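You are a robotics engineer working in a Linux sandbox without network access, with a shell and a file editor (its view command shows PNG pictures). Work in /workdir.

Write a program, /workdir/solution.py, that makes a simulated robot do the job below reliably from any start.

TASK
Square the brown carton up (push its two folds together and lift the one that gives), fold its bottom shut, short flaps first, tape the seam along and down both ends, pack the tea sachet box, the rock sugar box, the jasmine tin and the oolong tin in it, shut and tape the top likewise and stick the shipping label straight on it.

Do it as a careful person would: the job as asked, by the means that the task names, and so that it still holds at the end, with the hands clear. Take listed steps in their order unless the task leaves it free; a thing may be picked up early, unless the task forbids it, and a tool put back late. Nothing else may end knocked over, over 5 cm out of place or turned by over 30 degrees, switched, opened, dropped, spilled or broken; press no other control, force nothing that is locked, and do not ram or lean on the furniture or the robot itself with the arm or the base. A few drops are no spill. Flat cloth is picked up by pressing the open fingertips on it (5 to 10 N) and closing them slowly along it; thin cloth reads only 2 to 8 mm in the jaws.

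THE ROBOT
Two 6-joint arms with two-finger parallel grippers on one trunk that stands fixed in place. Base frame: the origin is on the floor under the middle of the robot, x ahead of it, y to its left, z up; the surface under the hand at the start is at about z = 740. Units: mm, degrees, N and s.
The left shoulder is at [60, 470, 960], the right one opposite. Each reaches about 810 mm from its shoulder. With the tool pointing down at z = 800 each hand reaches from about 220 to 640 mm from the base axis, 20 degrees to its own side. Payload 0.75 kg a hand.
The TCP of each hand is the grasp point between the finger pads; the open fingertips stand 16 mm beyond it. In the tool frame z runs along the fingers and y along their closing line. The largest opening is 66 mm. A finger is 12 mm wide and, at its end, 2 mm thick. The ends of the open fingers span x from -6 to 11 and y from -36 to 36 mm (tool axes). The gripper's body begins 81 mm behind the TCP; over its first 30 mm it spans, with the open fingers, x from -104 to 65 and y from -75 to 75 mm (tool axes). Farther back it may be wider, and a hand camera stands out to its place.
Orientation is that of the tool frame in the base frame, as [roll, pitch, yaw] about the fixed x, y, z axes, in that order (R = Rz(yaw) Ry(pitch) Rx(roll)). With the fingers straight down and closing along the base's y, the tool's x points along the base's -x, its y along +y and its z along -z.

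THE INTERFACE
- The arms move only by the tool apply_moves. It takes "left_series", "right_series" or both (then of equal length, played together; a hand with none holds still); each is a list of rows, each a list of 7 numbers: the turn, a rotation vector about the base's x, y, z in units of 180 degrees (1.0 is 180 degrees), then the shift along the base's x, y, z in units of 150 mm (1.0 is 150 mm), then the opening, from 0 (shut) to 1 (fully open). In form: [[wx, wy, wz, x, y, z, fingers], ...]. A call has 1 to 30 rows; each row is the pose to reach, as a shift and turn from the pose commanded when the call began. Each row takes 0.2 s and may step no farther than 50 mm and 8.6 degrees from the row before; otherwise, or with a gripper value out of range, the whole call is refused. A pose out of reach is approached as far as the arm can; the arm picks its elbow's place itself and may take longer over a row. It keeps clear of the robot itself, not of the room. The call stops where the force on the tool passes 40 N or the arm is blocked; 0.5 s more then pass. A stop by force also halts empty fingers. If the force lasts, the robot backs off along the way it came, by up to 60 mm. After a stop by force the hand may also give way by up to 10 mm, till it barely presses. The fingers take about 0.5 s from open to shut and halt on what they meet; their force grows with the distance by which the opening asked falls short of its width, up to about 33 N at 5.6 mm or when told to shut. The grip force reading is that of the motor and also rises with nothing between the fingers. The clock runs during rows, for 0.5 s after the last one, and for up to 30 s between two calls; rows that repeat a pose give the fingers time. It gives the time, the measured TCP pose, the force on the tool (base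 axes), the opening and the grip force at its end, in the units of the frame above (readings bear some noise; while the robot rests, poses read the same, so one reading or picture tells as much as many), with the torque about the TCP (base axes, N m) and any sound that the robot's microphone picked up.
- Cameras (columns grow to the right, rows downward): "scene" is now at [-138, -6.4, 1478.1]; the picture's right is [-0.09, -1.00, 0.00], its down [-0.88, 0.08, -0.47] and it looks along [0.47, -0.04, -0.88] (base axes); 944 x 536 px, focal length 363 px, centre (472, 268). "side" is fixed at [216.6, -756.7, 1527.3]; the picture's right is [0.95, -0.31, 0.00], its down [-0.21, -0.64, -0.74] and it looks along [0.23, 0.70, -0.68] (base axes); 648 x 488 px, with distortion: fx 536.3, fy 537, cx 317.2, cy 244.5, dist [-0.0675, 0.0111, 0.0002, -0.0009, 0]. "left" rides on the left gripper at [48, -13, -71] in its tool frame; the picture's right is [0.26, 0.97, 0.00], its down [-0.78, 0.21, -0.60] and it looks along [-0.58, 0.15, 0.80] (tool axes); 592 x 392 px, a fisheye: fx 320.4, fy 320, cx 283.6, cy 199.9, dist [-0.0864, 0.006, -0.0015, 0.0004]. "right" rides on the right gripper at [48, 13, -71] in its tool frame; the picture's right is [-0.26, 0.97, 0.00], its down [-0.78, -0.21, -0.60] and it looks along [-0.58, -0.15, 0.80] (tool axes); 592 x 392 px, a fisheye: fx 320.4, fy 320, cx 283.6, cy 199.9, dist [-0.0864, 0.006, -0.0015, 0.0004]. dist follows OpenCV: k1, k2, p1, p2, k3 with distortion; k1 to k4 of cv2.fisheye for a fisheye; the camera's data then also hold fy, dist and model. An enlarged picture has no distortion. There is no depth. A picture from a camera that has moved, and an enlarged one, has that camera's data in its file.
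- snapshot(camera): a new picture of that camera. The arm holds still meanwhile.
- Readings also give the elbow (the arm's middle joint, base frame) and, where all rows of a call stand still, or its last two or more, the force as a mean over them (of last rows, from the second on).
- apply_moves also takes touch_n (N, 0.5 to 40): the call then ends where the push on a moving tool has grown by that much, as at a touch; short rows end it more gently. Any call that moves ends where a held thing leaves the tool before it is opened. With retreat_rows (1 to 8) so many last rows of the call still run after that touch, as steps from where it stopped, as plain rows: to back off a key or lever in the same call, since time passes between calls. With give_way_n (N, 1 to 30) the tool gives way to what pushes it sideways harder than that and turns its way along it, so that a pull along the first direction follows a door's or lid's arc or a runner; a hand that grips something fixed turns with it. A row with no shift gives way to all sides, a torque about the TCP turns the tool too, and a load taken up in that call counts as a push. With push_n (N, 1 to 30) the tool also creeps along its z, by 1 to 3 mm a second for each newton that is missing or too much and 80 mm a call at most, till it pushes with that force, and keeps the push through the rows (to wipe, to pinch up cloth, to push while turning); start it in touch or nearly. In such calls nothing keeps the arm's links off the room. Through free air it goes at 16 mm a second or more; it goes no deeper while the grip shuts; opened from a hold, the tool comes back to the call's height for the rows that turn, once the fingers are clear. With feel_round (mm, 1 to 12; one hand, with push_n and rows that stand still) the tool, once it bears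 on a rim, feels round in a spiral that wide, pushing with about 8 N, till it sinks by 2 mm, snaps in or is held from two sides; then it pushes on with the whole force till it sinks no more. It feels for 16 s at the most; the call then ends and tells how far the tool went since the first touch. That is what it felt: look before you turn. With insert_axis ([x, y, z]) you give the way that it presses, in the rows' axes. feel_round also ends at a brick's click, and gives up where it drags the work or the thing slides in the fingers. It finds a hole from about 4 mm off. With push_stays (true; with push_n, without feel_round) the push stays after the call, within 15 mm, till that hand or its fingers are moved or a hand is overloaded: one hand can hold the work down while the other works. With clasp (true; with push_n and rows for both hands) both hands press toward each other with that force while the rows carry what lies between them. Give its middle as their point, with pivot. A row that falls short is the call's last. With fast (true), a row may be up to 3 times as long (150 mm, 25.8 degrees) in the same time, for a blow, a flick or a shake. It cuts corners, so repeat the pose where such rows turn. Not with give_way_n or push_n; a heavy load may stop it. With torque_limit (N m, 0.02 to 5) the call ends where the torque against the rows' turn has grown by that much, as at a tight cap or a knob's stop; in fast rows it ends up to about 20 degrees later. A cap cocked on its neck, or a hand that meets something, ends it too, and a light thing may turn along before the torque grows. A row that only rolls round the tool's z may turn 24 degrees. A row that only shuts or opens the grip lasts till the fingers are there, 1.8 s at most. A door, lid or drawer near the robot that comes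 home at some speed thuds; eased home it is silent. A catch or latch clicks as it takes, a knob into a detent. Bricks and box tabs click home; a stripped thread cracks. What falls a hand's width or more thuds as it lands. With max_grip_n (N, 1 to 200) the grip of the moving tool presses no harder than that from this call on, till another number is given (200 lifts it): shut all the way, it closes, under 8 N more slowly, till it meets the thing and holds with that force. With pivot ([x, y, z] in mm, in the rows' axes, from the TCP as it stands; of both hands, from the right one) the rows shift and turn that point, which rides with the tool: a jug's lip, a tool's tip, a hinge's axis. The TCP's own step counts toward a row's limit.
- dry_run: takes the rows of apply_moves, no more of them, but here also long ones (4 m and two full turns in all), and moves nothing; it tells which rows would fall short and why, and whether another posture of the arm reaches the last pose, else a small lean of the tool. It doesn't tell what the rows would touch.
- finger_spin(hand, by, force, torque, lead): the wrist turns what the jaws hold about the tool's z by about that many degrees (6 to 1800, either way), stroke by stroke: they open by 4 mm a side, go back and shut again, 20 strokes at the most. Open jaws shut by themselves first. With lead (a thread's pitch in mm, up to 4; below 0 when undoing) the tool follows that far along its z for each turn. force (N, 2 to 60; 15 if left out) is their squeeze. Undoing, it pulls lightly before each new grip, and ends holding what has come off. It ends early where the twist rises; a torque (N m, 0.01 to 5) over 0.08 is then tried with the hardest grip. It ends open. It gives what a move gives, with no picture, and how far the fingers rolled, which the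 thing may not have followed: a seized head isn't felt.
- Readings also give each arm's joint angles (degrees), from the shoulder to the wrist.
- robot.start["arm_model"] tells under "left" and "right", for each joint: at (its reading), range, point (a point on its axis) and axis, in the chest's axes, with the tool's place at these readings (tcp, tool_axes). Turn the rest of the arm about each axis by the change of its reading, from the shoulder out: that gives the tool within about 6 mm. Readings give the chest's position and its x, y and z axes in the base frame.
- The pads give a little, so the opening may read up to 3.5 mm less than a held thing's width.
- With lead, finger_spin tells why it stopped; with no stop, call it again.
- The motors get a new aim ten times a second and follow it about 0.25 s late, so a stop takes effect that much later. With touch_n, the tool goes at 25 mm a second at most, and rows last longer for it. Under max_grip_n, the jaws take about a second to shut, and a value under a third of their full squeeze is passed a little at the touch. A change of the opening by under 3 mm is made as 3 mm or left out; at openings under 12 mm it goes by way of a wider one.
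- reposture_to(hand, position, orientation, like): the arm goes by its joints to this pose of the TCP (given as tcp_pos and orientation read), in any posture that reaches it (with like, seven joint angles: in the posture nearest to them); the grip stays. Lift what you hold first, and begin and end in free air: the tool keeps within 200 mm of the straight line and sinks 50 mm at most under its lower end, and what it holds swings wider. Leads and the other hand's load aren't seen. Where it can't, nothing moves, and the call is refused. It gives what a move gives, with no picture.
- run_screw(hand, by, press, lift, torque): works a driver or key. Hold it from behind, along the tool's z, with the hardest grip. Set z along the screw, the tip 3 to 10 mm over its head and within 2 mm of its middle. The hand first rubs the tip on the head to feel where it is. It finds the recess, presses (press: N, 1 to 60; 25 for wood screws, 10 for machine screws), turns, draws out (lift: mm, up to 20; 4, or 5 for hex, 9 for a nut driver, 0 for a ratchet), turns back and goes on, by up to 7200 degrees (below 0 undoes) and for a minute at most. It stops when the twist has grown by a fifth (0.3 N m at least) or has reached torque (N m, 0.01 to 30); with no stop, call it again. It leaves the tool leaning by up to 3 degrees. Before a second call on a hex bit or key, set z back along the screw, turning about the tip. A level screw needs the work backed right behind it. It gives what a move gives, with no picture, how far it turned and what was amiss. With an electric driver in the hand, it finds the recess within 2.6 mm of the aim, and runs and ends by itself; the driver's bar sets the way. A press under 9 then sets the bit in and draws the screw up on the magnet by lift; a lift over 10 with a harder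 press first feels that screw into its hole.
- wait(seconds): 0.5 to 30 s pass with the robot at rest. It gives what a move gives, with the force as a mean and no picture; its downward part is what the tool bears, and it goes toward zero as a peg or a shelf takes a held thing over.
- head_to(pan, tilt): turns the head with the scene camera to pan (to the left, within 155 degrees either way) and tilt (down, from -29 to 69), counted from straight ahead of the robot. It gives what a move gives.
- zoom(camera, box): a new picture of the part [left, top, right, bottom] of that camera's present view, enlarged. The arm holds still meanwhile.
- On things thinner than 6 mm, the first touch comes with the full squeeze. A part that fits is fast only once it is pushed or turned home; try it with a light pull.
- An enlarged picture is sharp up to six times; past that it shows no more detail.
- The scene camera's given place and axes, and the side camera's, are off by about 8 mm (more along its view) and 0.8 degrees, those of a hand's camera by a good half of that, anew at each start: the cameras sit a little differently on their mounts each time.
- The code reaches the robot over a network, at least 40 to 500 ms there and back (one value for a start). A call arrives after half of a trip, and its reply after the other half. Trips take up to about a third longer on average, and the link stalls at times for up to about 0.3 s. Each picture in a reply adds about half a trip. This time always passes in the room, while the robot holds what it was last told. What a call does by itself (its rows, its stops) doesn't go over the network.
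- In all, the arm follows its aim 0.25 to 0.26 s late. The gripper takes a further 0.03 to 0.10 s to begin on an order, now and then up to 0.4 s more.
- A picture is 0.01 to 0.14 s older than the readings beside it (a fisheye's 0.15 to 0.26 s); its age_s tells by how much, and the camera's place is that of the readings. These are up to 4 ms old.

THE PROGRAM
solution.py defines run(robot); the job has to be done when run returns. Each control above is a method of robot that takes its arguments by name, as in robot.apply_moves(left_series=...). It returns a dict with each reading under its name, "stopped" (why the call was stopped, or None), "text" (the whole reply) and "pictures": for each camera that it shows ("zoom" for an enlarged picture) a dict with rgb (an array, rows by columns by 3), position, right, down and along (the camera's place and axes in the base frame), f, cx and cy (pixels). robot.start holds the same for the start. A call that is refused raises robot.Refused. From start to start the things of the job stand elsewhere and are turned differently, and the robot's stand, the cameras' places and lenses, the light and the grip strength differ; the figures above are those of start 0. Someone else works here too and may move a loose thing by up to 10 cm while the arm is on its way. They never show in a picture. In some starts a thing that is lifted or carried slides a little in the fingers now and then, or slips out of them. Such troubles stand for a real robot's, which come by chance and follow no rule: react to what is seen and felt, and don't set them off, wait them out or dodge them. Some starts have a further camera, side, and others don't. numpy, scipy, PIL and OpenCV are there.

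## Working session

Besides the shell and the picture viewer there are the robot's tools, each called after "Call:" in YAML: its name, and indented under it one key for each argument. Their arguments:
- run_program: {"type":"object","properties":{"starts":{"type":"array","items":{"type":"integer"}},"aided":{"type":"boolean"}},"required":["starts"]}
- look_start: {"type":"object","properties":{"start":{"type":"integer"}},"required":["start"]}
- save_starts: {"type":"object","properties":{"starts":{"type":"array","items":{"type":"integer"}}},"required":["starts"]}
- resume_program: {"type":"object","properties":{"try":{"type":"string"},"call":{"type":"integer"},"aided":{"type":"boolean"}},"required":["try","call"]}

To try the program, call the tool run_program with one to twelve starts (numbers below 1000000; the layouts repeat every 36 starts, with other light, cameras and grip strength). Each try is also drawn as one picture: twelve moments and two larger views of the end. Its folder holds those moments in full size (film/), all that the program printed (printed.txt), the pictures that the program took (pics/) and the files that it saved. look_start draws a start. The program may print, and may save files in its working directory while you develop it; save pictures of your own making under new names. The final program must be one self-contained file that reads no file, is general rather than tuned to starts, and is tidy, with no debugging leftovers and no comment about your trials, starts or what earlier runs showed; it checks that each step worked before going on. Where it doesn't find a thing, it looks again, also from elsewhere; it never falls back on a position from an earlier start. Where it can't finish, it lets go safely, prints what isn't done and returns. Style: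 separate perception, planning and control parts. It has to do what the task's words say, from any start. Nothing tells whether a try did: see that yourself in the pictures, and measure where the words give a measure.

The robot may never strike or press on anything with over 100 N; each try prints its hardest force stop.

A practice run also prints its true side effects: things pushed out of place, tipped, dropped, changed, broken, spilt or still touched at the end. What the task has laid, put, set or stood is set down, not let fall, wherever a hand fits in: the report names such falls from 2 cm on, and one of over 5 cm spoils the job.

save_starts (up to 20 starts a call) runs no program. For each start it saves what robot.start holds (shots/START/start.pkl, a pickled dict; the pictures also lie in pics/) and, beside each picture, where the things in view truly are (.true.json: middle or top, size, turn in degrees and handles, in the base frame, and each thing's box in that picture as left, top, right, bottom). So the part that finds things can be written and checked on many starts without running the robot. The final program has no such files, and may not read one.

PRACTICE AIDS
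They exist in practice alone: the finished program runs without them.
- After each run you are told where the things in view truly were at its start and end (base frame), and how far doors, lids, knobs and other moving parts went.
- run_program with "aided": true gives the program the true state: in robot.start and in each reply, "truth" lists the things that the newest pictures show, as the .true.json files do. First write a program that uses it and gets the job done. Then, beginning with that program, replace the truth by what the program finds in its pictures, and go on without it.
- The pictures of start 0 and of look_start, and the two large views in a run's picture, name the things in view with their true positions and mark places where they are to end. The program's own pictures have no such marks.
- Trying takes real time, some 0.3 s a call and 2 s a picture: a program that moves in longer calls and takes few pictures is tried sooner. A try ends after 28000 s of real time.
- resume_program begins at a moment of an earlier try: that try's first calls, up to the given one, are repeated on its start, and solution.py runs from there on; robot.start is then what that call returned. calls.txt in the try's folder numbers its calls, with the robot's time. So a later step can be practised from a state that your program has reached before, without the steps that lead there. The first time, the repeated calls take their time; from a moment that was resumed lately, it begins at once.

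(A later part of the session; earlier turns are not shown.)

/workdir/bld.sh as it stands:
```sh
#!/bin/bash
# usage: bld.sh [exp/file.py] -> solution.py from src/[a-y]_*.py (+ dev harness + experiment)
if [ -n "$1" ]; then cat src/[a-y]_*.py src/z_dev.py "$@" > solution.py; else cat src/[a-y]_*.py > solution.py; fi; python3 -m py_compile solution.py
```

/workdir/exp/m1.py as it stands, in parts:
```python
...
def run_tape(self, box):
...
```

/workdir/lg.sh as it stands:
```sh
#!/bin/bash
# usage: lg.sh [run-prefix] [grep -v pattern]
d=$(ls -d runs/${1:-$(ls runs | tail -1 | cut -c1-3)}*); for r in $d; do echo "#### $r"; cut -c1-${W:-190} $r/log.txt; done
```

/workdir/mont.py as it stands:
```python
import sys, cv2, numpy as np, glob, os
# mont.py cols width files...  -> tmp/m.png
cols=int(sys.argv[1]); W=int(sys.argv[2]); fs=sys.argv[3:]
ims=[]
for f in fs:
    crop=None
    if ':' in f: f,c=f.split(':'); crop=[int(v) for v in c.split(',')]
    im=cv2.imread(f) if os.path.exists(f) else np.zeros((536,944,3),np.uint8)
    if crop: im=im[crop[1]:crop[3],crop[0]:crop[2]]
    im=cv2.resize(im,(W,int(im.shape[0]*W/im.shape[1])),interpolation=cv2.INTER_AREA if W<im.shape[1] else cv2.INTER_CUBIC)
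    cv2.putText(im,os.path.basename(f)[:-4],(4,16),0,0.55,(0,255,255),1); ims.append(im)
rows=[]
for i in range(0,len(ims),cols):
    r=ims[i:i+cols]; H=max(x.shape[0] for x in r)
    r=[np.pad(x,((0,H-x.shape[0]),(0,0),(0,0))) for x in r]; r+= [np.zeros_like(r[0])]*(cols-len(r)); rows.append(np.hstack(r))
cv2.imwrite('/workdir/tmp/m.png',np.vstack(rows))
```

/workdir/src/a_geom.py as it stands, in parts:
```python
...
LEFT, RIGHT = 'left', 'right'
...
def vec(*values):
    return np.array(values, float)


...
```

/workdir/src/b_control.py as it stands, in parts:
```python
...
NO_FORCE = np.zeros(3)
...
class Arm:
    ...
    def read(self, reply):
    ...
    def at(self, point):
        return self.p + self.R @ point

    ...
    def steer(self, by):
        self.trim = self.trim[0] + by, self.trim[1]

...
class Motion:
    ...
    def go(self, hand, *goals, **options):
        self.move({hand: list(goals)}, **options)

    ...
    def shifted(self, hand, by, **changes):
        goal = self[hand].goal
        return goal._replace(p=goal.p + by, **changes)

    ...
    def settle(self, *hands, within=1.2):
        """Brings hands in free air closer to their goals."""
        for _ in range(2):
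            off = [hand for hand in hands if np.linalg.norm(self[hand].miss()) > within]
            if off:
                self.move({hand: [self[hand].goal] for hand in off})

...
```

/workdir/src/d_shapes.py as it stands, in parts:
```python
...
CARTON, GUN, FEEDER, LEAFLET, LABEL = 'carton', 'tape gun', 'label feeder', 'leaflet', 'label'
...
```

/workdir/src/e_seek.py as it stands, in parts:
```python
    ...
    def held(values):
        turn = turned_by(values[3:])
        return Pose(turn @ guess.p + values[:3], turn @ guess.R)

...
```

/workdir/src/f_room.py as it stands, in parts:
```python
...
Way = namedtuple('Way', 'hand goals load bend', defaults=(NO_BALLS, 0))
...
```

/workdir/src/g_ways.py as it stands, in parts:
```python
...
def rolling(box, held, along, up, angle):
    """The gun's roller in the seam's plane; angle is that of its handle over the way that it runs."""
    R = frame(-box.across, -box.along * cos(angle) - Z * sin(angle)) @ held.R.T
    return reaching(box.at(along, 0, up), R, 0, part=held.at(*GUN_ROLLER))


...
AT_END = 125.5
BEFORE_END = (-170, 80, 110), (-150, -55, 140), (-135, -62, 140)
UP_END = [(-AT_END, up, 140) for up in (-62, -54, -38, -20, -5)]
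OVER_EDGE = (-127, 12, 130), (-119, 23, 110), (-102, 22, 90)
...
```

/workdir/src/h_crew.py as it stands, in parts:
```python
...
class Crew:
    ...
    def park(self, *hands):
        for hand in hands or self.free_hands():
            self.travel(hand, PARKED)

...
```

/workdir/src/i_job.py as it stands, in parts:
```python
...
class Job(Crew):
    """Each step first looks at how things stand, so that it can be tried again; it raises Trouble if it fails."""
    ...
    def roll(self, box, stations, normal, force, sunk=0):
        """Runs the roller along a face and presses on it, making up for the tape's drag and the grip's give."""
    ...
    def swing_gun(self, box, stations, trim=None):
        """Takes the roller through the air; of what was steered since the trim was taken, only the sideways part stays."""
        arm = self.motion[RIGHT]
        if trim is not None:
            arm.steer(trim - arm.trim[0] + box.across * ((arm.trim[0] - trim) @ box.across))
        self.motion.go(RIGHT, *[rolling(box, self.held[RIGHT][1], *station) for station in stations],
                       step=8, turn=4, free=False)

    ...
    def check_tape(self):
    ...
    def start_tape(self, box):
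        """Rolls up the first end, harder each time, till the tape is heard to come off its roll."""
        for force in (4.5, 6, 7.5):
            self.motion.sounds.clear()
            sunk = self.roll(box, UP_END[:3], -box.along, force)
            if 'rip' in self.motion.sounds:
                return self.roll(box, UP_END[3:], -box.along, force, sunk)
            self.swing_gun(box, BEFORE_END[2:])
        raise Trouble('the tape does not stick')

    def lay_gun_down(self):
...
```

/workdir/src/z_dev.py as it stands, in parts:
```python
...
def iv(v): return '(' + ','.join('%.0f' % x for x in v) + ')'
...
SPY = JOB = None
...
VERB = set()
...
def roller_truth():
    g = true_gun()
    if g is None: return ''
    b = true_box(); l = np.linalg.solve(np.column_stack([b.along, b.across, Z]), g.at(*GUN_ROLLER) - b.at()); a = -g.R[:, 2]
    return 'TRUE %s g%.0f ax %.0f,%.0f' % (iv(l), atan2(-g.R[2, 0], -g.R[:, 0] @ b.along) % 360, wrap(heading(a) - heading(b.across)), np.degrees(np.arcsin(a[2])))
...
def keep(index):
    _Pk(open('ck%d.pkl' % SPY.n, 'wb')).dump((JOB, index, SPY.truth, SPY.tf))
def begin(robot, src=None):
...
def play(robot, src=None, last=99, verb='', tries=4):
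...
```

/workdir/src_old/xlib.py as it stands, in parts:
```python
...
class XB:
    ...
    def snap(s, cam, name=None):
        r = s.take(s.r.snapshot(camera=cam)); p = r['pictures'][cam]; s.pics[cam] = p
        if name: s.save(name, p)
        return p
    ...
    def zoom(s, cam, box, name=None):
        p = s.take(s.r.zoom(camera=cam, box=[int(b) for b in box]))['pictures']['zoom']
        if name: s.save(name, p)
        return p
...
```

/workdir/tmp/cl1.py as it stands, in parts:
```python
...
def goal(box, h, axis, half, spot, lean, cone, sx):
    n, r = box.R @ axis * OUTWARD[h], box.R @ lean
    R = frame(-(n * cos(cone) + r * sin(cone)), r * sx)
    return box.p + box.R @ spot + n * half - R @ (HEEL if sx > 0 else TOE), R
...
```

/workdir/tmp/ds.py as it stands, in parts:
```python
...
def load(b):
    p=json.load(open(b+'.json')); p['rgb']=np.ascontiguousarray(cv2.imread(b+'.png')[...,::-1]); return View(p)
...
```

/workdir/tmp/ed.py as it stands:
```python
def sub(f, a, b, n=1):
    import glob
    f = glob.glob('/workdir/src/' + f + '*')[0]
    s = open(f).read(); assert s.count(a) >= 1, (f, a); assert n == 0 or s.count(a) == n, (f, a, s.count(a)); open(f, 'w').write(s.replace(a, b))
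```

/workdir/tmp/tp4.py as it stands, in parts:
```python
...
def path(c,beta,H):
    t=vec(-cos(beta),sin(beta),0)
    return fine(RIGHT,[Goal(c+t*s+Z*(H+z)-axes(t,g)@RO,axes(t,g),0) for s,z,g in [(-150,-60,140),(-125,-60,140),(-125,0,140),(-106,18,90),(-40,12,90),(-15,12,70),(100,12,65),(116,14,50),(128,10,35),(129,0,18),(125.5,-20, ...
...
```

View /workdir/tmp/m.png

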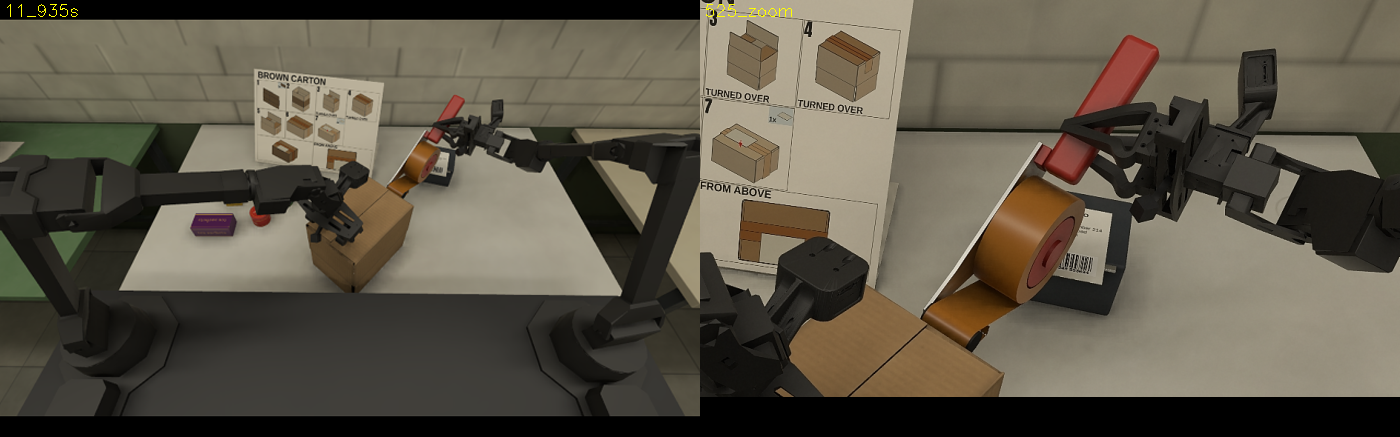

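```bash
cd /workdir && python3 - <<'EOF'
import json,os
for n in range(36):
    f=f'shots/{n}/pics/000_side.json'
    if os.path.exists(f):
        j=json.load(open(f)); print(n,[round(x) for x in j['position']], end='; ')
EOF
echo; cat runs/089_start27/printed.txt | head; grep -c . runs/089_start27/calls.txt; sed -n '371,374p' runs/089_start27/calls.txt | cut -c1-200
```

```text
0 [217, -757, 1527]; 1 [220, -877, 1760]; 2 [-176, 432, 1387]; 3 [685, -605, 1363]; 4 [-10, 626, 1930]; 5 [-597, -861, 1914]; 6 [276, -553, 1576]; 7 [139, -734, 1390]; 8 [167, 747, 1408]; 9 [727, -376, 1610]; 10 [321, -742, 1492]; 11 [573, -574, 1478]; 12 [-500, -679, 2139]; 13 [325, -745, 1492]; 14 [395, 715, 1547]; 15 [219, -594, 1593]; 16 [98, 702, 1356]; 17 [221, -599, 1566]; 18 [686, -588, 1565]; 19 [74, 937, 1622]; 20 [-79, -416, 1636]; 21 [206, -713, 1484]; 22 [308, -531, 1590]; 23 [215, 894, 1389]; 24 [-52, -313, 1658]; 25 [-524, -1038, 1808]; 26 [-96, -364, 1558]; 27 [377, 819, 1503]; 28 [274, -697, 1542]; 29 [445, 761, 1475]; 30 [599, 505, 1643]; 31 [202, 732, 1476]; 32 [205, 714, 1382]; 33 [321, 519, 1666]; 34 [618, -711, 1488]; 35 [-55, -516, 1948]; 
471
371 830.0 s apply_moves
372 831.2 s apply_moves
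373 832.4 s apply_moves
374 833.2 s apply_moves
```

```bash
cd /workdir && cat >> src/z_dev.py <<'EOF'
def sidepic(p, r=90, name=None):
    global SIDECAM
    if 'SIDECAM' not in globals(): SIDECAM = SPY.snapshot(camera='side')['pictures']['side']
    c = SIDECAM; d = p - vec(*c['position']); z = d @ vec(*c['along']); u, v = c['cx'] + c['f'] * (d @ vec(*c['right'])) / z, c['cy'] + c['f'] * (d @ vec(*c['down'])) / z; k = c['f'] * r / z
    rgb = SPY.zoom(camera='side', box=[u - k * 1.2, v - k, u + k * 1.2, v + k])['pictures']['zoom']['rgb']; cv2.imwrite((name or 'side%d' % SPY.n) + '.png', np.asarray(rgb)[..., ::-1])
EOF
cat > exp/m6.py <<'EOF'
class Halt(BaseException): pass
def start_tape(self, box):
    keep(5); print('ck', SPY.n); sidepic(box.at(-112, 0, -40)); raise Halt
Job.start_tape = start_tape
def run(robot):
    try: play(robot, last=5, tries=3)
    except Halt: pass
EOF
./bld.sh exp/m6.py
```

```text
(no output)
```

Call:
run_program:
  starts: [18,11]
  aided: true

```text
start 18: the program ran to its end; ended at 1176 s after 432 calls; force stops 3, the hardest at 46 N; side effects: none; picture: runs/090_start18/film.png
truly, at the start (base frame, mm): brown carton middle [460.0, -33.0, 742.0], turned -120.0 degrees; tea sachet box middle [436.0, 222.0, 761.0], turned -99.0 degrees; brown carton inside top [421.0, -11.0, 818.0], turned -120.0 degrees; rock sugar box middle [314.0, 183.0, 758.0], turned -89.0 degrees; jasmine tin middle [307.0, 294.0, 761.0], turned -13.0 degrees; oolong tin middle [344.0, 393.0, 761.0], turned 145.0 degrees; shipping label middle [512.0, -322.0, 815.0], turned -77.0 degrees; brown carton back bottom flap middle [309.0, -120.0, 751.0], turned to 0.0 degrees (shut 90.0, open 0.0); brown carton back wall middle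 [386.0, -164.0, 751.0], turned to 178.0 degrees (shut 90.0, open 0.0); brown carton left bottom flap middle [404.0, 39.0, 748.0], turned to 0.0 degrees (shut 90.0, open 0.0); brown carton front bottom flap middle [383.0, 11.0, 742.0], turned to 0.0 degrees (shut 90.0, open 0.0); brown carton back top flap middle [463.0, -208.0, 751.0], turned to 0.0 degrees (shut 90.0, open 0.0); brown carton left wall middle [477.0, -3.0, 748.0], turned to 2.0 degrees (shut 90.0, open 0.0); brown carton front top flap middle [537.0, -78.0, 742.0], turned to 0.0 degrees (shut 90.0, open 0.0); brown carton left top flap middle [551.0, -45.0, 748.0], turned to 0.0 degrees (shut 90.0, open 0.0); label feeder middle [537.0, -316.0, 777.0], turned -77.0 degrees
truly, at the end (base frame, mm): brown carton middle [392.0, 1.0, 742.0], turned -100.0 degrees; tea sachet box middle [484.0, 240.0, 761.0], turned -161.0 degrees; brown carton inside top [349.0, 9.0, 818.0], turned -100.0 degrees; rock sugar box middle [404.0, 458.0, 758.0], turned -59.0 degrees; jasmine tin middle [443.0, 360.0, 761.0], turned -12.0 degrees; oolong tin middle [344.0, 393.0, 761.0], turned 145.0 degrees; shipping label middle [512.0, -322.0, 815.0], turned -77.0 degrees; brown carton left wall middle [399.0, 35.0, 748.0], turned to 2.0 degrees (shut 90.0, open 0.0); brown carton right wall middle [359.0, -182.0, 744.0], turned to 2.0 degrees (shut 90.0, open 0.0); brown carton back wall middle [365.0, -147.0, 751.0], turned to 178.0 degrees (shut 90.0, open 0.0); brown carton right top flap middle [443.0, -197.0, 744.0], turned to 0.0 degrees (shut 90.0, open 0.0); brown carton left bottom flap middle [315.0, 50.0, 748.0], turned to 0.2 degrees (shut 90.0, open 0.0); brown carton back top flap middle [453.0, -163.0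, 751.0], turned to -0.3 degrees (shut 90.0, open 0.0); brown carton left top flap middle [482.0, 20.0, 748.0], turned to 0.0 degrees (shut 90.0, open 0.0); brown carton front bottom flap middle [305.0, 17.0, 742.0], turned to 0.0 degrees (shut 90.0, open 0.0); brown carton right bottom flap middle [275.0, -166.0, 744.0], turned to -0.0 degrees (shut 90.0, open 0.0)
truly, parts that move: brown carton back bottom flap turns from 90 (shut) to 0 (open) degrees: 0 at the start, 0 to 0.7 on the way, 0.4 at the end; brown carton back wall turns from 90 (shut) to 0 (open) degrees: 178 at the start, 178 to 178 on the way, 178 at the end; brown carton left bottom flap turns from 90 (shut) to 0 (open) degrees: 0 at the start, 0 to 0.5 on the way, 0.2 at the end; brown carton front bottom flap turns from 90 (shut) to 0 (open) degrees: 0 at the start, -0.1 to 0.1 on the way, 0 at the end; brown carton back top flap turns from 90 (shut) to 0 (open) degrees: 0 at the start, -1.3 to 0.7 on the way, -0.3 at the end; brown carton left wall turns from 90 (shut) to 0 (open) degrees: 2 at the start, 2 to 2 on the way, 2 at the end; brown carton front top flap turns from 90 (shut) to 0 (open) degrees: 0 at the start, 0 to 0.2 on the way, 0.2 at the end; brown carton left top flap turns from 90 (shut) to 0 (open) degrees: 0 at the start, 0 to 0 on the way, 0 at the end

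start 11: the program ran to its end; ended at 1236 s after 483 calls; force stops 1, the hardest at 40 N; side effects: parcel back bottom is still touched; parcel front bottom is still touched; parcel gun is still touched; picture: runs/090_start11/film.png
truly, at the start (base frame, mm): brown carton middle [380.0, 95.0, 742.0], turned -90.0 degrees; tea sachet box middle [389.0, 343.0, 761.0], turned 67.0 degrees; brown carton inside top [335.0, 95.0, 818.0], turned -90.0 degrees; rock sugar box middle [549.0, 137.0, 758.0], turned -98.0 degrees; jasmine tin middle [456.0, 461.0, 761.0], turned -125.0 degrees; oolong tin middle [347.0, 469.0, 761.0], turned 81.0 degrees; shipping label middle [535.0, -250.0, 815.0], turned -90.0 degrees; brown carton back bottom flap middle [291.0, -55.0, 751.0], turned to 0.0 degrees (shut 90.0, open 0.0); brown carton right bottom flap middle [295.0, -90.0, 744.0], turned to -0.0 degrees (shut 90.0, open 0.0); brown carton back wall middle [380.0, -55.0, 751.0], turned to 178.0 degrees (shut 90.0, open 0.0); brown carton front bottom flap middle [291.0, 95.0, 742.0], turned to 0.0 degrees (shut 90.0, open 0.0); brown carton left bottom flap middle [295.0, 130.0, 748.0], turned to 0.0 degrees (shut 90.0, open 0.0); brown carton right wall middle [380.0, -90.0, 744.0], turned to 2.0 degrees (shut 90.0, open 0.0); brown carton left wall middle [380.0, 130.0, 748.0], turned to 2.0 degrees (shut 90.0, open 0.0); brown carton back top flap middle [469.0, -55.0, 751.0], turned to 0.0 degrees (shut 90.0, open 0.0); brown carton right top flap middle [465.0, -90.0, 744.0], turned to -0.0 degrees (shut 90.0, open 0.0)
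truly, at the end (base frame, mm): brown carton middle [299.0, -48.0, 866.0], turned -36.0 degrees; tea sachet box middle [394.0, 360.0, 761.0], turned -23.0 degrees; brown carton inside top [345.0, 13.0, 911.0], turned -36.0 degrees; rock sugar box middle [554.0, 240.0, 758.0], turned -6.0 degrees; jasmine tin middle [456.0, 461.0, 761.0], turned -125.0 degrees; oolong tin middle [347.0, 469.0, 761.0], turned 81.0 degrees; shipping label middle [535.0, -250.0, 815.0], turned -90.0 degrees; brown carton left bottom flap middle [287.0, 56.0, 911.0], turned to 93.5 degrees (shut 90.0, open 0.0); brown carton left wall middle [256.0, 79.0, 866.0], turned to 88.6 degrees (shut 90.0, open 0.0); red tape gun middle [569.0, -153.0, 909.0], turned 141.0 degrees; brown carton front bottom flap middle [322.0, -18.0, 917.0], turned to 90.5 degrees (shut 90.0, open 0.0); brown carton back bottom flap middle [371.0, 42.0, 917.0], turned to 90.6 degrees (shut 90.0, open 0.0); brown carton back wall middle [393.0, 73.0, 866.0], turned to 91.4 degrees (shut 90.0, open 0.0); brown carton right bottom flap middle [406.0, -31.0, 909.0], turned to 96.0 degrees (shut 90.0, open 0.0); brown carton left top flap middle [257.0, 79.0, 781.0], turned to 0.2 degrees (shut 90.0, open 0.0); brown carton front top flap middle [300.0, -48.0, 778.0], turned to 1.1 degrees (shut 90.0, open 0.0)
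truly, parts that move: brown carton back bottom flap turns from 90 (shut) to 0 (open) degrees: 0 at the start, -1.5 to 90.6 on the way, 90.6 at the end; brown carton right bottom flap turns from 90 (shut) to 0 (open) degrees: -0 at the start, -0 to 154.4 on the way, 96 at the end; brown carton back wall turns from 90 (shut) to 0 (open) degrees: 178 at the start, 45 to 178 on the way, 91.4 at the end; brown carton front bottom flap turns from 90 (shut) to 0 (open) degrees: 0 at the start, -1.5 to 90.5 on the way, 90.5 at the end; brown carton left bottom flap turns from 90 (shut) to 0 (open) degrees: 0 at the start, -0.4 to 157.9 on the way, 93.5 at the end; brown carton right wall turns from 90 (shut) to 0 (open) degrees: 2 at the start, 2 to 135 on the way, 88.8 at the end; brown carton left wall turns from 90 (shut) to 0 (open) degrees: 2 at the start, 2 to 135 on the way, 88.6 at the end; brown carton back top flap turns from 90 (shut) to 0 (open) degrees: 0 at the start, 0 to 2.7 on the way, 1.1 at the end
```

```bash
cd /workdir && ./lg.sh 090; ./lg.sh 091
```

```text
#### runs/090_start11
  [82] see tape gun (420,-392,769) 0.85/1115 n3 err(-6,1,0) y1 t0
  [82] see label fee (542,-251,740) 0.98/1925 n3 err(-7,1) y-0 t0
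  [82] see carton (385,95,0,1) 0.70/3410 n3 err(-5,0) y-0.3 
  [82] see tea sache (394,344,761) 0.37/255 n3 err(-5,-1,0) y0 t0
  [82] see rock suga (557,138,758) 0.27/190 n3 err(-8,-1,0) y-1 t0
  [82] see jasmine t (462,462,761) 0.96/245 n3 err(-6,-1,0) y0 t0
  [82] see oolong ti (352,470,761) 0.90/230 n3 err(-5,-1,0) y0 t0
== 0 look the table over done, ck 82, t 0 cpu 27
== 1 clear the goods out of the way done, ck 129, t 0 cpu 6
  [133] see carton (385,95,0,1) 0.71/1810 n1 err(1,-0) y-0.4 
  [146] see carton (386,96,1,1) 0.67/2775 n3 err(0,-1) y-0.9 
  [156] see carton (377,-1,-1,1) 0.76/1940 n1 err(1,1) y0.0 
  [168] see carton (377,-1,-1,1) 0.61/2375 n3 err(1,1) y0.4 
  [232] TROUBLE the folds do not give @ persist:1964 square_up:2053 push_folds:2101
  [232]  | l p(383,152,766) miss(-2,-1,-1) r1 F(3,-2,-2) w5.5 | r p(372,-247,770) miss(-0,1,-1) r0 F(1,0,2) w5.7
  [246] see carton (372,9,2,1) 0.66/1610 n1 err(2,1) y0.2 
  [258] see carton (373,9,2,1) 0.62/2405 n3 err(1,1) y0.3 
   !! [280] STOP stopped in row 19 (right hand): the force on the tool passed its limit at 40 N (the readings are from after th
  [280] TROUBLE stopped in row 19 (right hand): the force on the tool passed its limit at 40 N (the readings are fro @ persist:1964 square_up:2053 raise_fold:2116
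  [280]  | l p(376,199,906) miss(0,0,0) r0 F(1,-1,-0) w7.3 | r p(383,19,845) miss(0,0,0) r0 F(2,1,6) w7.5
  [295] see carton (389,85,1,85) 0.74/1720 n1 err(1,-14) y0.2 BBF:0 BW:90 LB
== 2 square the carton up done, ck 295, t 0 cpu 28
  [296] see carton (389,69,1,91) 0.90/2010 n1 err(1,2) y0.3 BBF:0 BW:90 LB
  [300] see carton (389,68,1,91) 0.91/2010 n1 err(1,3) y0.3 BBF:0 BW:90 LB
  [313] see carton (389,69,1,91) 0.77/3760 n3 err(1,2) y0.3 BBF:0 BW:90 FB
  [328] see carton (277,-1,90,0,2,0,-5,-1,917) 0.85/2055 n1 err(1,2) y-0.3 LBF:1 LW:90 RBF:1 RW:90
== 3 stand it bottom up done, ck 328, t 0 cpu 7
  [331] see carton (277,-1,90,0,2,0,-5,-1,917) 0.86/2060 n1 err(1,2) y-0.3 LBF:1 LW:90 RBF:1 RW:90
  [338] see carton (277,-0,90,0,2,0,-5,-1,917) 0.74/2945 n2 err(0,2) y-0.2 BBF:-2 BTF:1 BW:90 FBF:0 LBF:1 LTF:0 LW:90 RBF:1 RW:90
  [348] see carton (269,-51,96,-3,3,5,-8,11,917) 0.83/2440 n1 err(1,-3) y0.1 FBF:0 LBF:-0 RBF:1 RTF:0 RW:102
  [355] see carton (268,-51,96,-3,3,5,-8,11,917) 0.74/3080 n2 err(0,-3) y0.2 BBF:-1 BTF:-0 BW:79 FBF:0 LBF:-0 LTF:0 LW:101 RBF:1 RW:101
  [365] see carton (352,11,153,-2,1,-1,-1,-1,917) 0.92/3135 n1 err(-1,1) y-1.0 BBF:-1 BW:89 FBF:0 LBF:0
  [372] see carton (352,11,153,-2,1,-1,-1,-0,917) 0.78/3520 n2 err(1,0) y-1.1 BBF:-1 BTF:1 BW:89 FBF:0 LBF:0 LTF:0 LW:91 RBF:1 RW:91
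  [382] see carton (352,13,149,-1,0,-2,-1,-8,917) 0.95/3165 n1 err(-2,1) y-0.6 BBF:-1 FBF:0 LBF:1 LW:84
  [395] see carton (351,13,149,-1,0,-2,-1,-7,917) 0.80/3935 n3 err(-1,1) y-1.1 BBF:-1 BW:96 FBF:0 LBF:1 LTF:0 LW:84 RBF:1 RTF:0 RW:84
  [407] see carton (351,9,145,99,100,-2,-3,-4,917) 0.89/3020 n1 err(-2,1) y-0.4 BBF:-1 FBF:-2 LBF:99 LW:87
  [420] see carton (351,9,146,99,100,-2,-3,-4,917) 0.82/4560 n3 err(-2,1) y-0.5 BBF:-1 BTF:1 BW:93 FBF:-2 FTF:-0 LBF:99 LW:87 RBF:100 RW:87
  [436] see carton (351,12,144,88,88,51,50,-4,917) 0.93/2935 n1 err(-4,1) y-0.8 BBF:52 LBF:94 LW:89
== 4 fold its bottom shut done, ck 436, t 0 cpu 17
  [438] see carton (351,12,144,88,88,51,50,-4,917) 0.93/2925 n1 err(-4,1) y-0.8 BBF:52 LBF:94 LW:89
  [457] gauge p(-2,-0,-2) turn(-1,0,0) 0.63/615 true roller err(2,0,4) turn(-3,-1,0)
  [470] see carton (352,12,144,88,88,51,50,-3,917) 0.88/4190 n3 err(-4,-0) y-0.7 BBF:52 BW:91 FBF:52 LBF:94 LTF:0 LW:89 RBF:91 RW:89
  [475] see carton (353,12,144,90,90,90,90,-3,917) 0.93/2445 n1 err(-0,-0) y-0.3 BBF:91 BW:91 FBF:90 FTF:1 LBF:94 LTF:0 LW:89 RBF:95
  [479] gauge p(-2,-1,1) turn(-3,-2,0) 0.75/850 true roller err(1,-3,-0) turn(-1,0,-0)
ck 481
#### runs/090_start18
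  [83] see tape gun (491,-530,769) 0.80/700 n3 err(5,6,0) y1 t0
  [83] see carton (457,-35,330,1) 0.66/3280 n3 err(3,2) y-0.2 
== 0 look the table over done, ck 83, t 0 cpu 34
== 1 clear the goods out of the way done, ck 153, t 0 cpu 11
  [157] see carton (457,-35,330,1) 0.73/1800 n1 BTF:0 BW:178
  [169] see carton (457,-35,330,1) 0.69/2925 n3 err(0,-0) y-0.3 
  [179] see carton (432,-24,338,1) 0.74/1770 n1 err(0,-0) y-0.6 
  [191] see carton (432,-24,338,1) 0.71/2695 n3 err(0,-0) y-0.4 
   !! [193] STOP stopped in row 6 (right hand): the force on the tool passed its limit at 42 N (the readings are from after the
  [193] TROUBLE stopped in row 6 (right hand): the force on the tool passed its limit at 42 N (the readings are from @ persist:1964 square_up:2049 drag_into_place:2067
  [193]  | l p(411,0,761) miss(0,0,0) r0 F(-4,3,1) w55.8 | r p(400,-186,760) miss(0,0,0) r0 F(-0,-0,1) w55.8
  [206] see carton (436,-22,337,1) 0.72/1715 n1 err(1,-1) y-0.2 
  [218] see carton (437,-22,337,1) 0.71/2695 n3 err(0,-0) y-0.1 
  [228] see carton (417,-14,342,1) 0.75/1760 n1 err(1,0) y-0.4 
  [240] see carton (418,-14,342,1) 0.70/2610 n3 err(1,0) y-0.3 
  [250] see carton (412,-11,344,1) 0.68/1580 n1 err(1,-0) y-0.1 
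  [263] see carton (411,-11,344,1) 0.70/3250 n3 err(1,-0) y0.1 
  [273] see carton (402,-9,346,1) 0.75/1735 n1 err(1,0) y0.1 
  [286] see carton (401,-8,346,1) 0.71/3125 n3 err(2,-0) y-0.0 
  [296] see carton (397,-6,348,1) 0.74/1730 n1 err(1,-0) y0.0 
  [308] see carton (398,-7,348,1) 0.67/2585 n3 err(1,-0) y0.0 
   !! [310] STOP stopped in row 6 (right hand): the force on the tool passed its limit at 45 N (the readings are from after the
  [310] TROUBLE stopped in row 6 (right hand): the force on the tool passed its limit at 45 N (the readings are from @ persist:1964 square_up:2049 drag_into_place:2067
  [310]  | l p(386,15,757) miss(0,0,0) r0 F(-3,4,4) w55.8 | r p(378,-175,759) miss(0,0,0) r0 F(-5,-4,9) w54.7
  [323] see carton (400,-6,347,1) 0.67/1550 n1 err(1,-1) y-0.4 
  [336] see carton (400,-6,347,1) 0.67/3050 n3 err(1,-1) y-0.2 
  [346] see carton (393,-5,348,1) 0.74/1715 n1 err(1,0) y-0.1 
  [358] see carton (394,-5,348,1) 0.68/2560 n3 err(1,0) y-0.1 
  [368] see carton (389,-3,350,1) 0.66/1535 n1 err(1,-1) y0.1 
  [381] see carton (388,-3,350,1) 0.70/3100 n3 err(2,-1) y-0.1 
  [391] see carton (387,-2,350,1) 0.75/1755 n1 err(1,0) y-0.4 
  [404] see carton (387,-2,350,1) 0.68/3050 n3 err(1,-0) y-0.2 
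  [414] see carton (386,-0,351,1) 0.72/1685 n1 err(1,-0) y0.2 
  [426] see carton (387,-0,351,1) 0.66/2590 n3 err(1,-1) y0.0 
   !! [428] STOP stopped in row 5 (right hand): the force on the tool passed its limit at 46 N (the readings are from after the
  [428] TROUBLE stopped in row 5 (right hand): the force on the tool passed its limit at 46 N (the readings are from @ persist:1964 square_up:2049 drag_into_place:2067
  [428]  | l p(383,20,756) miss(0,0,0) r0 F(-2,4,7) w56.9 | r p(367,-167,759) miss(0,0,0) r0 F(-7,-4,12) w54.7
GAVE UP square the carton up stopped in row 5 (right hand): the force on the tool passed its limit at 46 N (the readings are from after the stop); the commanded pose is now the measured one
ls: cannot access 'runs/091*': No such file or directory
```

```bash
cd /workdir
ls runs/090_start11/*.png; python3 mont.py 1 500 runs/090_start11/side4*.png
```

```text
runs/090_start11/film.png
runs/090_start11/side483.png
```

View /workdir/tmp/m.png

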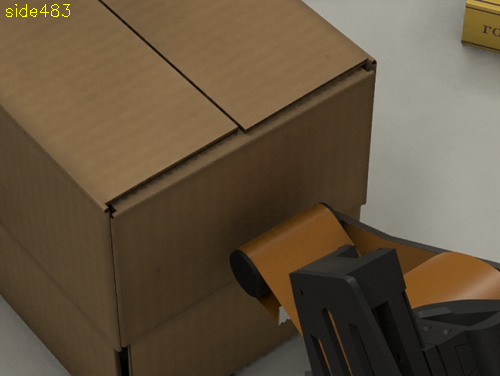

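```bash
cd /workdir && cat > exp/m7.py <<'EOF'
def trial(self, box, F, g, ups=(-62, -62, -52, -42, -32, -22)):
    m = self.motion; b = box._replace(skew=-1.3); k = m[RIGHT]
    H = self.held[RIGHT][1]
    m.go(RIGHT, rolling(b, H, -137, ups[0], g)); m.settle(RIGHT, within=2); m.sounds.clear(); s = -124
    for up in ups:
        m.go(RIGHT, rolling(b, H, s, up, g)._replace(force=b.along * F), step=6, free=False)
        miss = k.miss(k.goal.point); k.steer(0.7 * (miss - b.along * (miss @ b.along))); s -= 0.8 * miss @ b.along
        print('[%d] F %.1f g%d up %d missn %.0f F%s w%.1f %s' % (SPY.n, F, g, up, miss @ b.along, iv((k.force @ b.along, k.force[2])), k.opening, roller_truth()), m.sounds)
        if up in (-42, -22): sidepic(box.at(-112, 0, -45), 70)
    ripped = 'rip' in m.sounds
    m.go(RIGHT, rolling(b, H, -140, -20, g), free=False); sidepic(box.at(-112, 0, -45), 70); print('   off', m.sounds)
    return ripped
def run(robot):
    begin(robot, (90, 481, 'start11')); self = JOB; box = JOB.world[CARTON]._replace(skew=0)
    for F in (1.5, 3, 4.5, 6):
        if trial(self, box, F, 140): break
EOF
./bld.sh exp/m7.py
```

```text
(no output)
```

Call:
resume_program:
  try: "090_start11"
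  call: 481
  aided: true

```text
start 11: the program ran to its end; ended at 1262 s after 25 calls; force stops 1, the hardest at 40 N; side effects: parcel back bottom is still touched; parcel front bottom is still touched; parcel gun is still touched; picture: runs/091_start11/film.png
truly, at the start (base frame, mm): brown carton middle [380.0, 95.0, 742.0], turned -90.0 degrees; tea sachet box middle [389.0, 343.0, 761.0], turned 67.0 degrees; brown carton inside top [335.0, 95.0, 818.0], turned -90.0 degrees; rock sugar box middle [549.0, 137.0, 758.0], turned -98.0 degrees; jasmine tin middle [456.0, 461.0, 761.0], turned -125.0 degrees; oolong tin middle [347.0, 469.0, 761.0], turned 81.0 degrees; shipping label middle [535.0, -250.0, 815.0], turned -90.0 degrees; brown carton back bottom flap middle [291.0, -55.0, 751.0], turned to 0.0 degrees (shut 90.0, open 0.0); brown carton right bottom flap middle [295.0, -90.0, 744.0], turned to -0.0 degrees (shut 90.0, open 0.0); brown carton back wall middle [380.0, -55.0, 751.0], turned to 178.0 degrees (shut 90.0, open 0.0); brown carton front bottom flap middle [291.0, 95.0, 742.0], turned to 0.0 degrees (shut 90.0, open 0.0); brown carton left bottom flap middle [295.0, 130.0, 748.0], turned to 0.0 degrees (shut 90.0, open 0.0); brown carton right wall middle [380.0, -90.0, 744.0], turned to 2.0 degrees (shut 90.0, open 0.0); brown carton left wall middle [380.0, 130.0, 748.0], turned to 2.0 degrees (shut 90.0, open 0.0); brown carton back top flap middle [469.0, -55.0, 751.0], turned to 0.0 degrees (shut 90.0, open 0.0); brown carton right top flap middle [465.0, -90.0, 744.0], turned to -0.0 degrees (shut 90.0, open 0.0)
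truly, at the end (base frame, mm): brown carton middle [299.0, -48.0, 866.0], turned -36.0 degrees; tea sachet box middle [394.0, 360.0, 761.0], turned -23.0 degrees; brown carton inside top [345.0, 14.0, 911.0], turned -36.0 degrees; rock sugar box middle [554.0, 240.0, 758.0], turned -6.0 degrees; jasmine tin middle [456.0, 461.0, 761.0], turned -125.0 degrees; oolong tin middle [347.0, 469.0, 761.0], turned 81.0 degrees; shipping label middle [535.0, -250.0, 815.0], turned -90.0 degrees; brown carton left bottom flap middle [287.0, 56.0, 911.0], turned to 93.5 degrees (shut 90.0, open 0.0); brown carton left wall middle [257.0, 79.0, 866.0], turned to 88.6 degrees (shut 90.0, open 0.0); red tape gun middle [576.0, -154.0, 958.0], turned 141.0 degrees; brown carton front bottom flap middle [322.0, -17.0, 917.0], turned to 90.4 degrees (shut 90.0, open 0.0); brown carton back bottom flap middle [371.0, 43.0, 917.0], turned to 90.6 degrees (shut 90.0, open 0.0); brown carton back wall middle [394.0, 73.0, 866.0], turned to 91.4 degrees (shut 90.0, open 0.0); brown carton right bottom flap middle [406.0, -31.0, 909.0], turned to 96.1 degrees (shut 90.0, open 0.0); brown carton left top flap middle [257.0, 79.0, 781.0], turned to 0.2 degrees (shut 90.0, open 0.0); brown carton front top flap middle [300.0, -48.0, 778.0], turned to 0.9 degrees (shut 90.0, open 0.0)
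truly, parts that move: brown carton back bottom flap turns from 90 (shut) to 0 (open) degrees: 0 at the start, -1.5 to 90.6 on the way, 90.6 at the end; brown carton right bottom flap turns from 90 (shut) to 0 (open) degrees: -0 at the start, -0 to 154.4 on the way, 96.1 at the end; brown carton back wall turns from 90 (shut) to 0 (open) degrees: 178 at the start, 45 to 178 on the way, 91.4 at the end; brown carton front bottom flap turns from 90 (shut) to 0 (open) degrees: 0 at the start, -1.5 to 90.5 on the way, 90.4 at the end; brown carton left bottom flap turns from 90 (shut) to 0 (open) degrees: 0 at the start, -0.4 to 157.9 on the way, 93.5 at the end; brown carton right wall turns from 90 (shut) to 0 (open) degrees: 2 at the start, 2 to 135 on the way, 88.8 at the end; brown carton left wall turns from 90 (shut) to 0 (open) degrees: 2 at the start, 2 to 135 on the way, 88.6 at the end; brown carton back top flap turns from 90 (shut) to 0 (open) degrees: 0 at the start, 0 to 2.7 on the way, 1.1 at the end
```

```bash
cd /workdir && ./lg.sh; d=$(ls -d runs/* | tail -1); python3 mont.py 3 420 $d/side*.png
```

```text
#### runs/091_start11
[484] F 1.5 g140 up -62 missn 0 F(-6,-7) w21.8 TRUE (-126,2,-71) g140 ax 0,-0 []
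[485] F 1.5 g140 up -62 missn -1 F(-3,-7) w21.8 TRUE (-126,2,-70) g140 ax 1,-0 []
[486] F 1.5 g140 up -52 missn -0 F(-2,-7) w21.8 TRUE (-127,1,-60) g139 ax 1,-1 []
[487] F 1.5 g140 up -42 missn 0 F(-2,-6) w21.8 TRUE (-126,5,-46) g139 ax 0,-1 []
[490] F 1.5 g140 up -32 missn -0 F(-3,-7) w21.8 TRUE (-126,5,-31) g139 ax 0,-0 []
[491] F 1.5 g140 up -22 missn -0 F(-3,-7) w21.8 TRUE (-126,4,-23) g139 ax 0,-0 []
   off []
[497] F 3.0 g140 up -62 missn -1 F(-6,-7) w21.8 TRUE (-127,3,-71) g138 ax 0,0 []
[498] F 3.0 g140 up -62 missn -0 F(-6,-7) w21.8 TRUE (-127,3,-70) g138 ax 0,0 []
[499] F 3.0 g140 up -52 missn -1 F(-5,-7) w21.8 TRUE (-126,3,-66) g138 ax -0,-1 []
[500] F 3.0 g140 up -42 missn -0 F(-3,-8) w21.8 TRUE (-126,4,-53) g138 ax -0,-1 []
[502] F 3.0 g140 up -32 missn -0 F(-2,-7) w21.8 TRUE (-126,7,-39) g138 ax -0,-1 ['rip']
[503] F 3.0 g140 up -22 missn -0 F(-4,-8) w21.8 TRUE (-125,6,-29) g138 ax -0,-1 ['rip']
   off ['rip']
```

View /workdir/tmp/m.png

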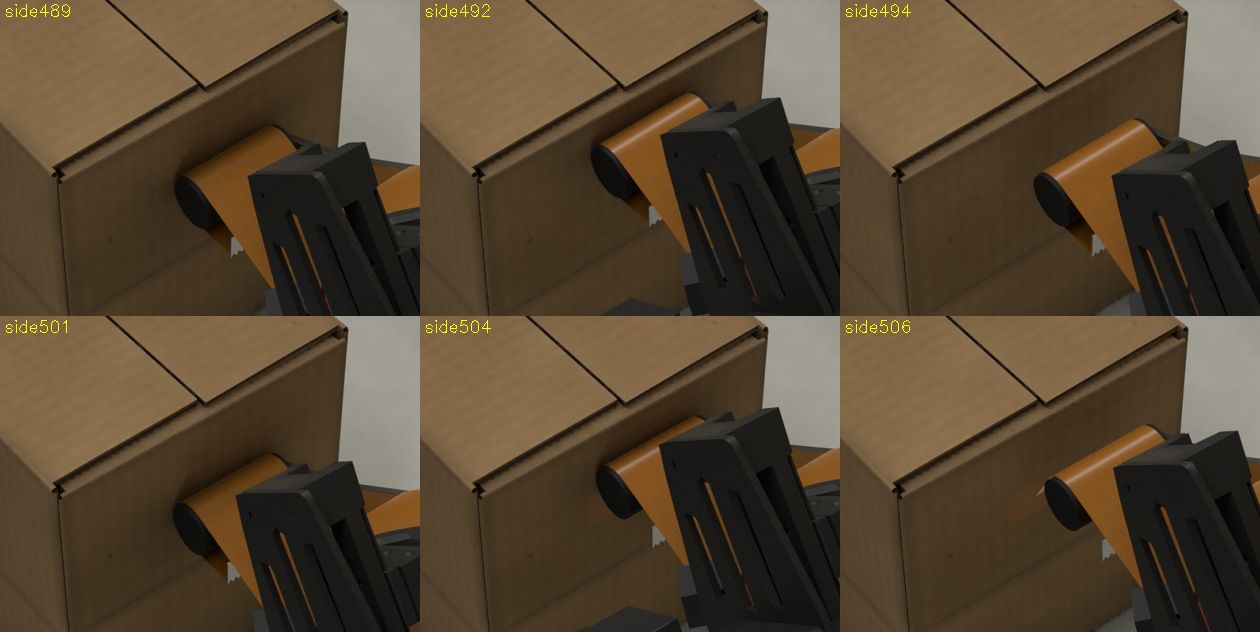

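```bash
cd /workdir
python3 - <<'EOF'
exec(open('tmp/ed.py').read())
sub('g', "BEFORE_END = (-170, 80, 110), (-150, -55, 140), (-135, -62, 140)\nUP_END = [(-AT_END, up, 140) for up in (-62, -54, -38, -20, -5)]",
 "BEFORE_END = (-170, 80, 110), (-150, -50, 140), (-135, -55, 140)\nUP_END = [(-AT_END, up, 140) for up in (-55, -46, -32, -18, -5)]")
sub('i', """        for force in (4.5, 6, 7.5):
            self.motion.sounds.clear()
            sunk = self.roll(box, UP_END[:3], -box.along, force)
            if 'rip' in self.motion.sounds:
                return self.roll(box, UP_END[3:], -box.along, force, sunk)
            self.swing_gun(box, BEFORE_END[2:])
""", """        for force in (4, 5.5, 7):
            self.motion.sounds.clear()
            self.roll(box, UP_END, -box.along, force)
            if 'rip' in self.motion.sounds:
                return
            self.swing_gun(box, [(-138, -10, 140), BEFORE_END[2]])
""")
EOF
cat > exp/m8.py <<'EOF'
def run(robot):
    VERB.update(['roll', 'swing_gun']); begin(robot, (90, 481, 'start11')); self = JOB; box = JOB.world[CARTON]; motion = self.motion
    _go = motion.go; n = [0]
    def go(*a, **k):
        n[0] += 1
        if n[0] > 1: return _go(*a, **k)
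    motion.go = go
    try:
        self.run_tape(box); del motion.go
        motion.go(LEFT, motion.shifted(LEFT, Z * 70, force=NO_FORCE), step=10)
        del self.loads[LEFT]
        self.begin([Way(RIGHT, [rolling(box, self.held[RIGHT][1], -250, 110, 100)], bend=-1)], GUN)
        self.lay_gun_down(); self.park(); sidepic(box.at(-112, 0, -25), 70); sidepic(box.at(), 150)
        self.check_tape(); keep(6); print('ck', SPY.n)
    except Trouble: traceback.print_exc(file=sys.stdout); sidepic(box.at(), 200)
EOF
./bld.sh exp/m8.py
```

```text
(no output)
```

Call:
resume_program:
  try: "090_start11"
  call: 481
  aided: true

```text
start 11: the program ran to its end; ended at 1441 s after 83 calls; force stops 0; side effects: none; picture: runs/092_start11/film.png
truly, at the start (base frame, mm): brown carton middle [380.0, 95.0, 742.0], turned -90.0 degrees; tea sachet box middle [389.0, 343.0, 761.0], turned 67.0 degrees; brown carton inside top [335.0, 95.0, 818.0], turned -90.0 degrees; rock sugar box middle [549.0, 137.0, 758.0], turned -98.0 degrees; jasmine tin middle [456.0, 461.0, 761.0], turned -125.0 degrees; oolong tin middle [347.0, 469.0, 761.0], turned 81.0 degrees; shipping label middle [535.0, -250.0, 815.0], turned -90.0 degrees; brown carton back bottom flap middle [291.0, -55.0, 751.0], turned to 0.0 degrees (shut 90.0, open 0.0); brown carton right bottom flap middle [295.0, -90.0, 744.0], turned to -0.0 degrees (shut 90.0, open 0.0); brown carton back wall middle [380.0, -55.0, 751.0], turned to 178.0 degrees (shut 90.0, open 0.0); brown carton front bottom flap middle [291.0, 95.0, 742.0], turned to 0.0 degrees (shut 90.0, open 0.0); brown carton left bottom flap middle [295.0, 130.0, 748.0], turned to 0.0 degrees (shut 90.0, open 0.0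); brown carton right wall middle [380.0, -90.0, 744.0], turned to 2.0 degrees (shut 90.0, open 0.0); brown carton left wall middle [380.0, 130.0, 748.0], turned to 2.0 degrees (shut 90.0, open 0.0); brown carton back top flap middle [469.0, -55.0, 751.0], turned to 0.0 degrees (shut 90.0, open 0.0); brown carton right top flap middle [465.0, -90.0, 744.0], turned to -0.0 degrees (shut 90.0, open 0.0)
truly, at the end (base frame, mm): brown carton middle [299.0, -45.0, 866.0], turned -36.0 degrees; tea sachet box middle [394.0, 360.0, 761.0], turned -23.0 degrees; brown carton inside top [344.0, 17.0, 911.0], turned -36.0 degrees; rock sugar box middle [554.0, 240.0, 758.0], turned -6.0 degrees; jasmine tin middle [456.0, 461.0, 761.0], turned -125.0 degrees; oolong tin middle [347.0, 469.0, 761.0], turned 81.0 degrees; shipping label middle [535.0, -250.0, 815.0], turned -90.0 degrees; brown carton right bottom flap middle [406.0, -27.0, 909.0], turned to 96.2 degrees (shut 90.0, open 0.0); brown carton right wall middle [436.0, -50.0, 866.0], turned to 88.6 degrees (shut 90.0, open 0.0); brown carton front bottom flap middle [322.0, -14.0, 917.0], turned to 90.3 degrees (shut 90.0, open 0.0); brown carton back bottom flap middle [370.0, 46.0, 917.0], turned to 90.6 degrees (shut 90.0, open 0.0); brown carton right top flap middle [436.0, -50.0, 782.0], turned to 0.3 degrees (shut 90.0, open 0.0); brown carton back wall middle [393.0, 77.0, 866.0], turned to 91.4 degrees (shut 90.0, open 0.0); label feeder middle [561.0, -250.0, 777.0], turned -90.0 degrees; brown carton left bottom flap middle [286.0, 59.0, 911.0], turned to 93.4 degrees (shut 90.0, open 0.0); brown carton front top flap middle [299.0, -45.0, 778.0], turned to 1.0 degrees (shut 90.0, open 0.0)
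truly, parts that move: brown carton back bottom flap turns from 90 (shut) to 0 (open) degrees: 0 at the start, 0 to 90.6 on the way, 90.6 at the end; brown carton right bottom flap turns from 90 (shut) to 0 (open) degrees: -0 at the start, -0 to 96.6 on the way, 96.2 at the end; brown carton back wall turns from 90 (shut) to 0 (open) degrees: 178 at the start, 91.4 to 178 on the way, 91.4 at the end; brown carton front bottom flap turns from 90 (shut) to 0 (open) degrees: 0 at the start, 0 to 90.5 on the way, 90.3 at the end; brown carton left bottom flap turns from 90 (shut) to 0 (open) degrees: 0 at the start, 0 to 93.5 on the way, 93.4 at the end; brown carton right wall turns from 90 (shut) to 0 (open) degrees: 2 at the start, 2 to 88.6 on the way, 88.6 at the end; brown carton left wall turns from 90 (shut) to 0 (open) degrees: 2 at the start, 2 to 88.6 on the way, 88.6 at the end; brown carton back top flap turns from 90 (shut) to 0 (open) degrees: 0 at the start, 0 to 1.3 on the way, 1.3 at the end
```

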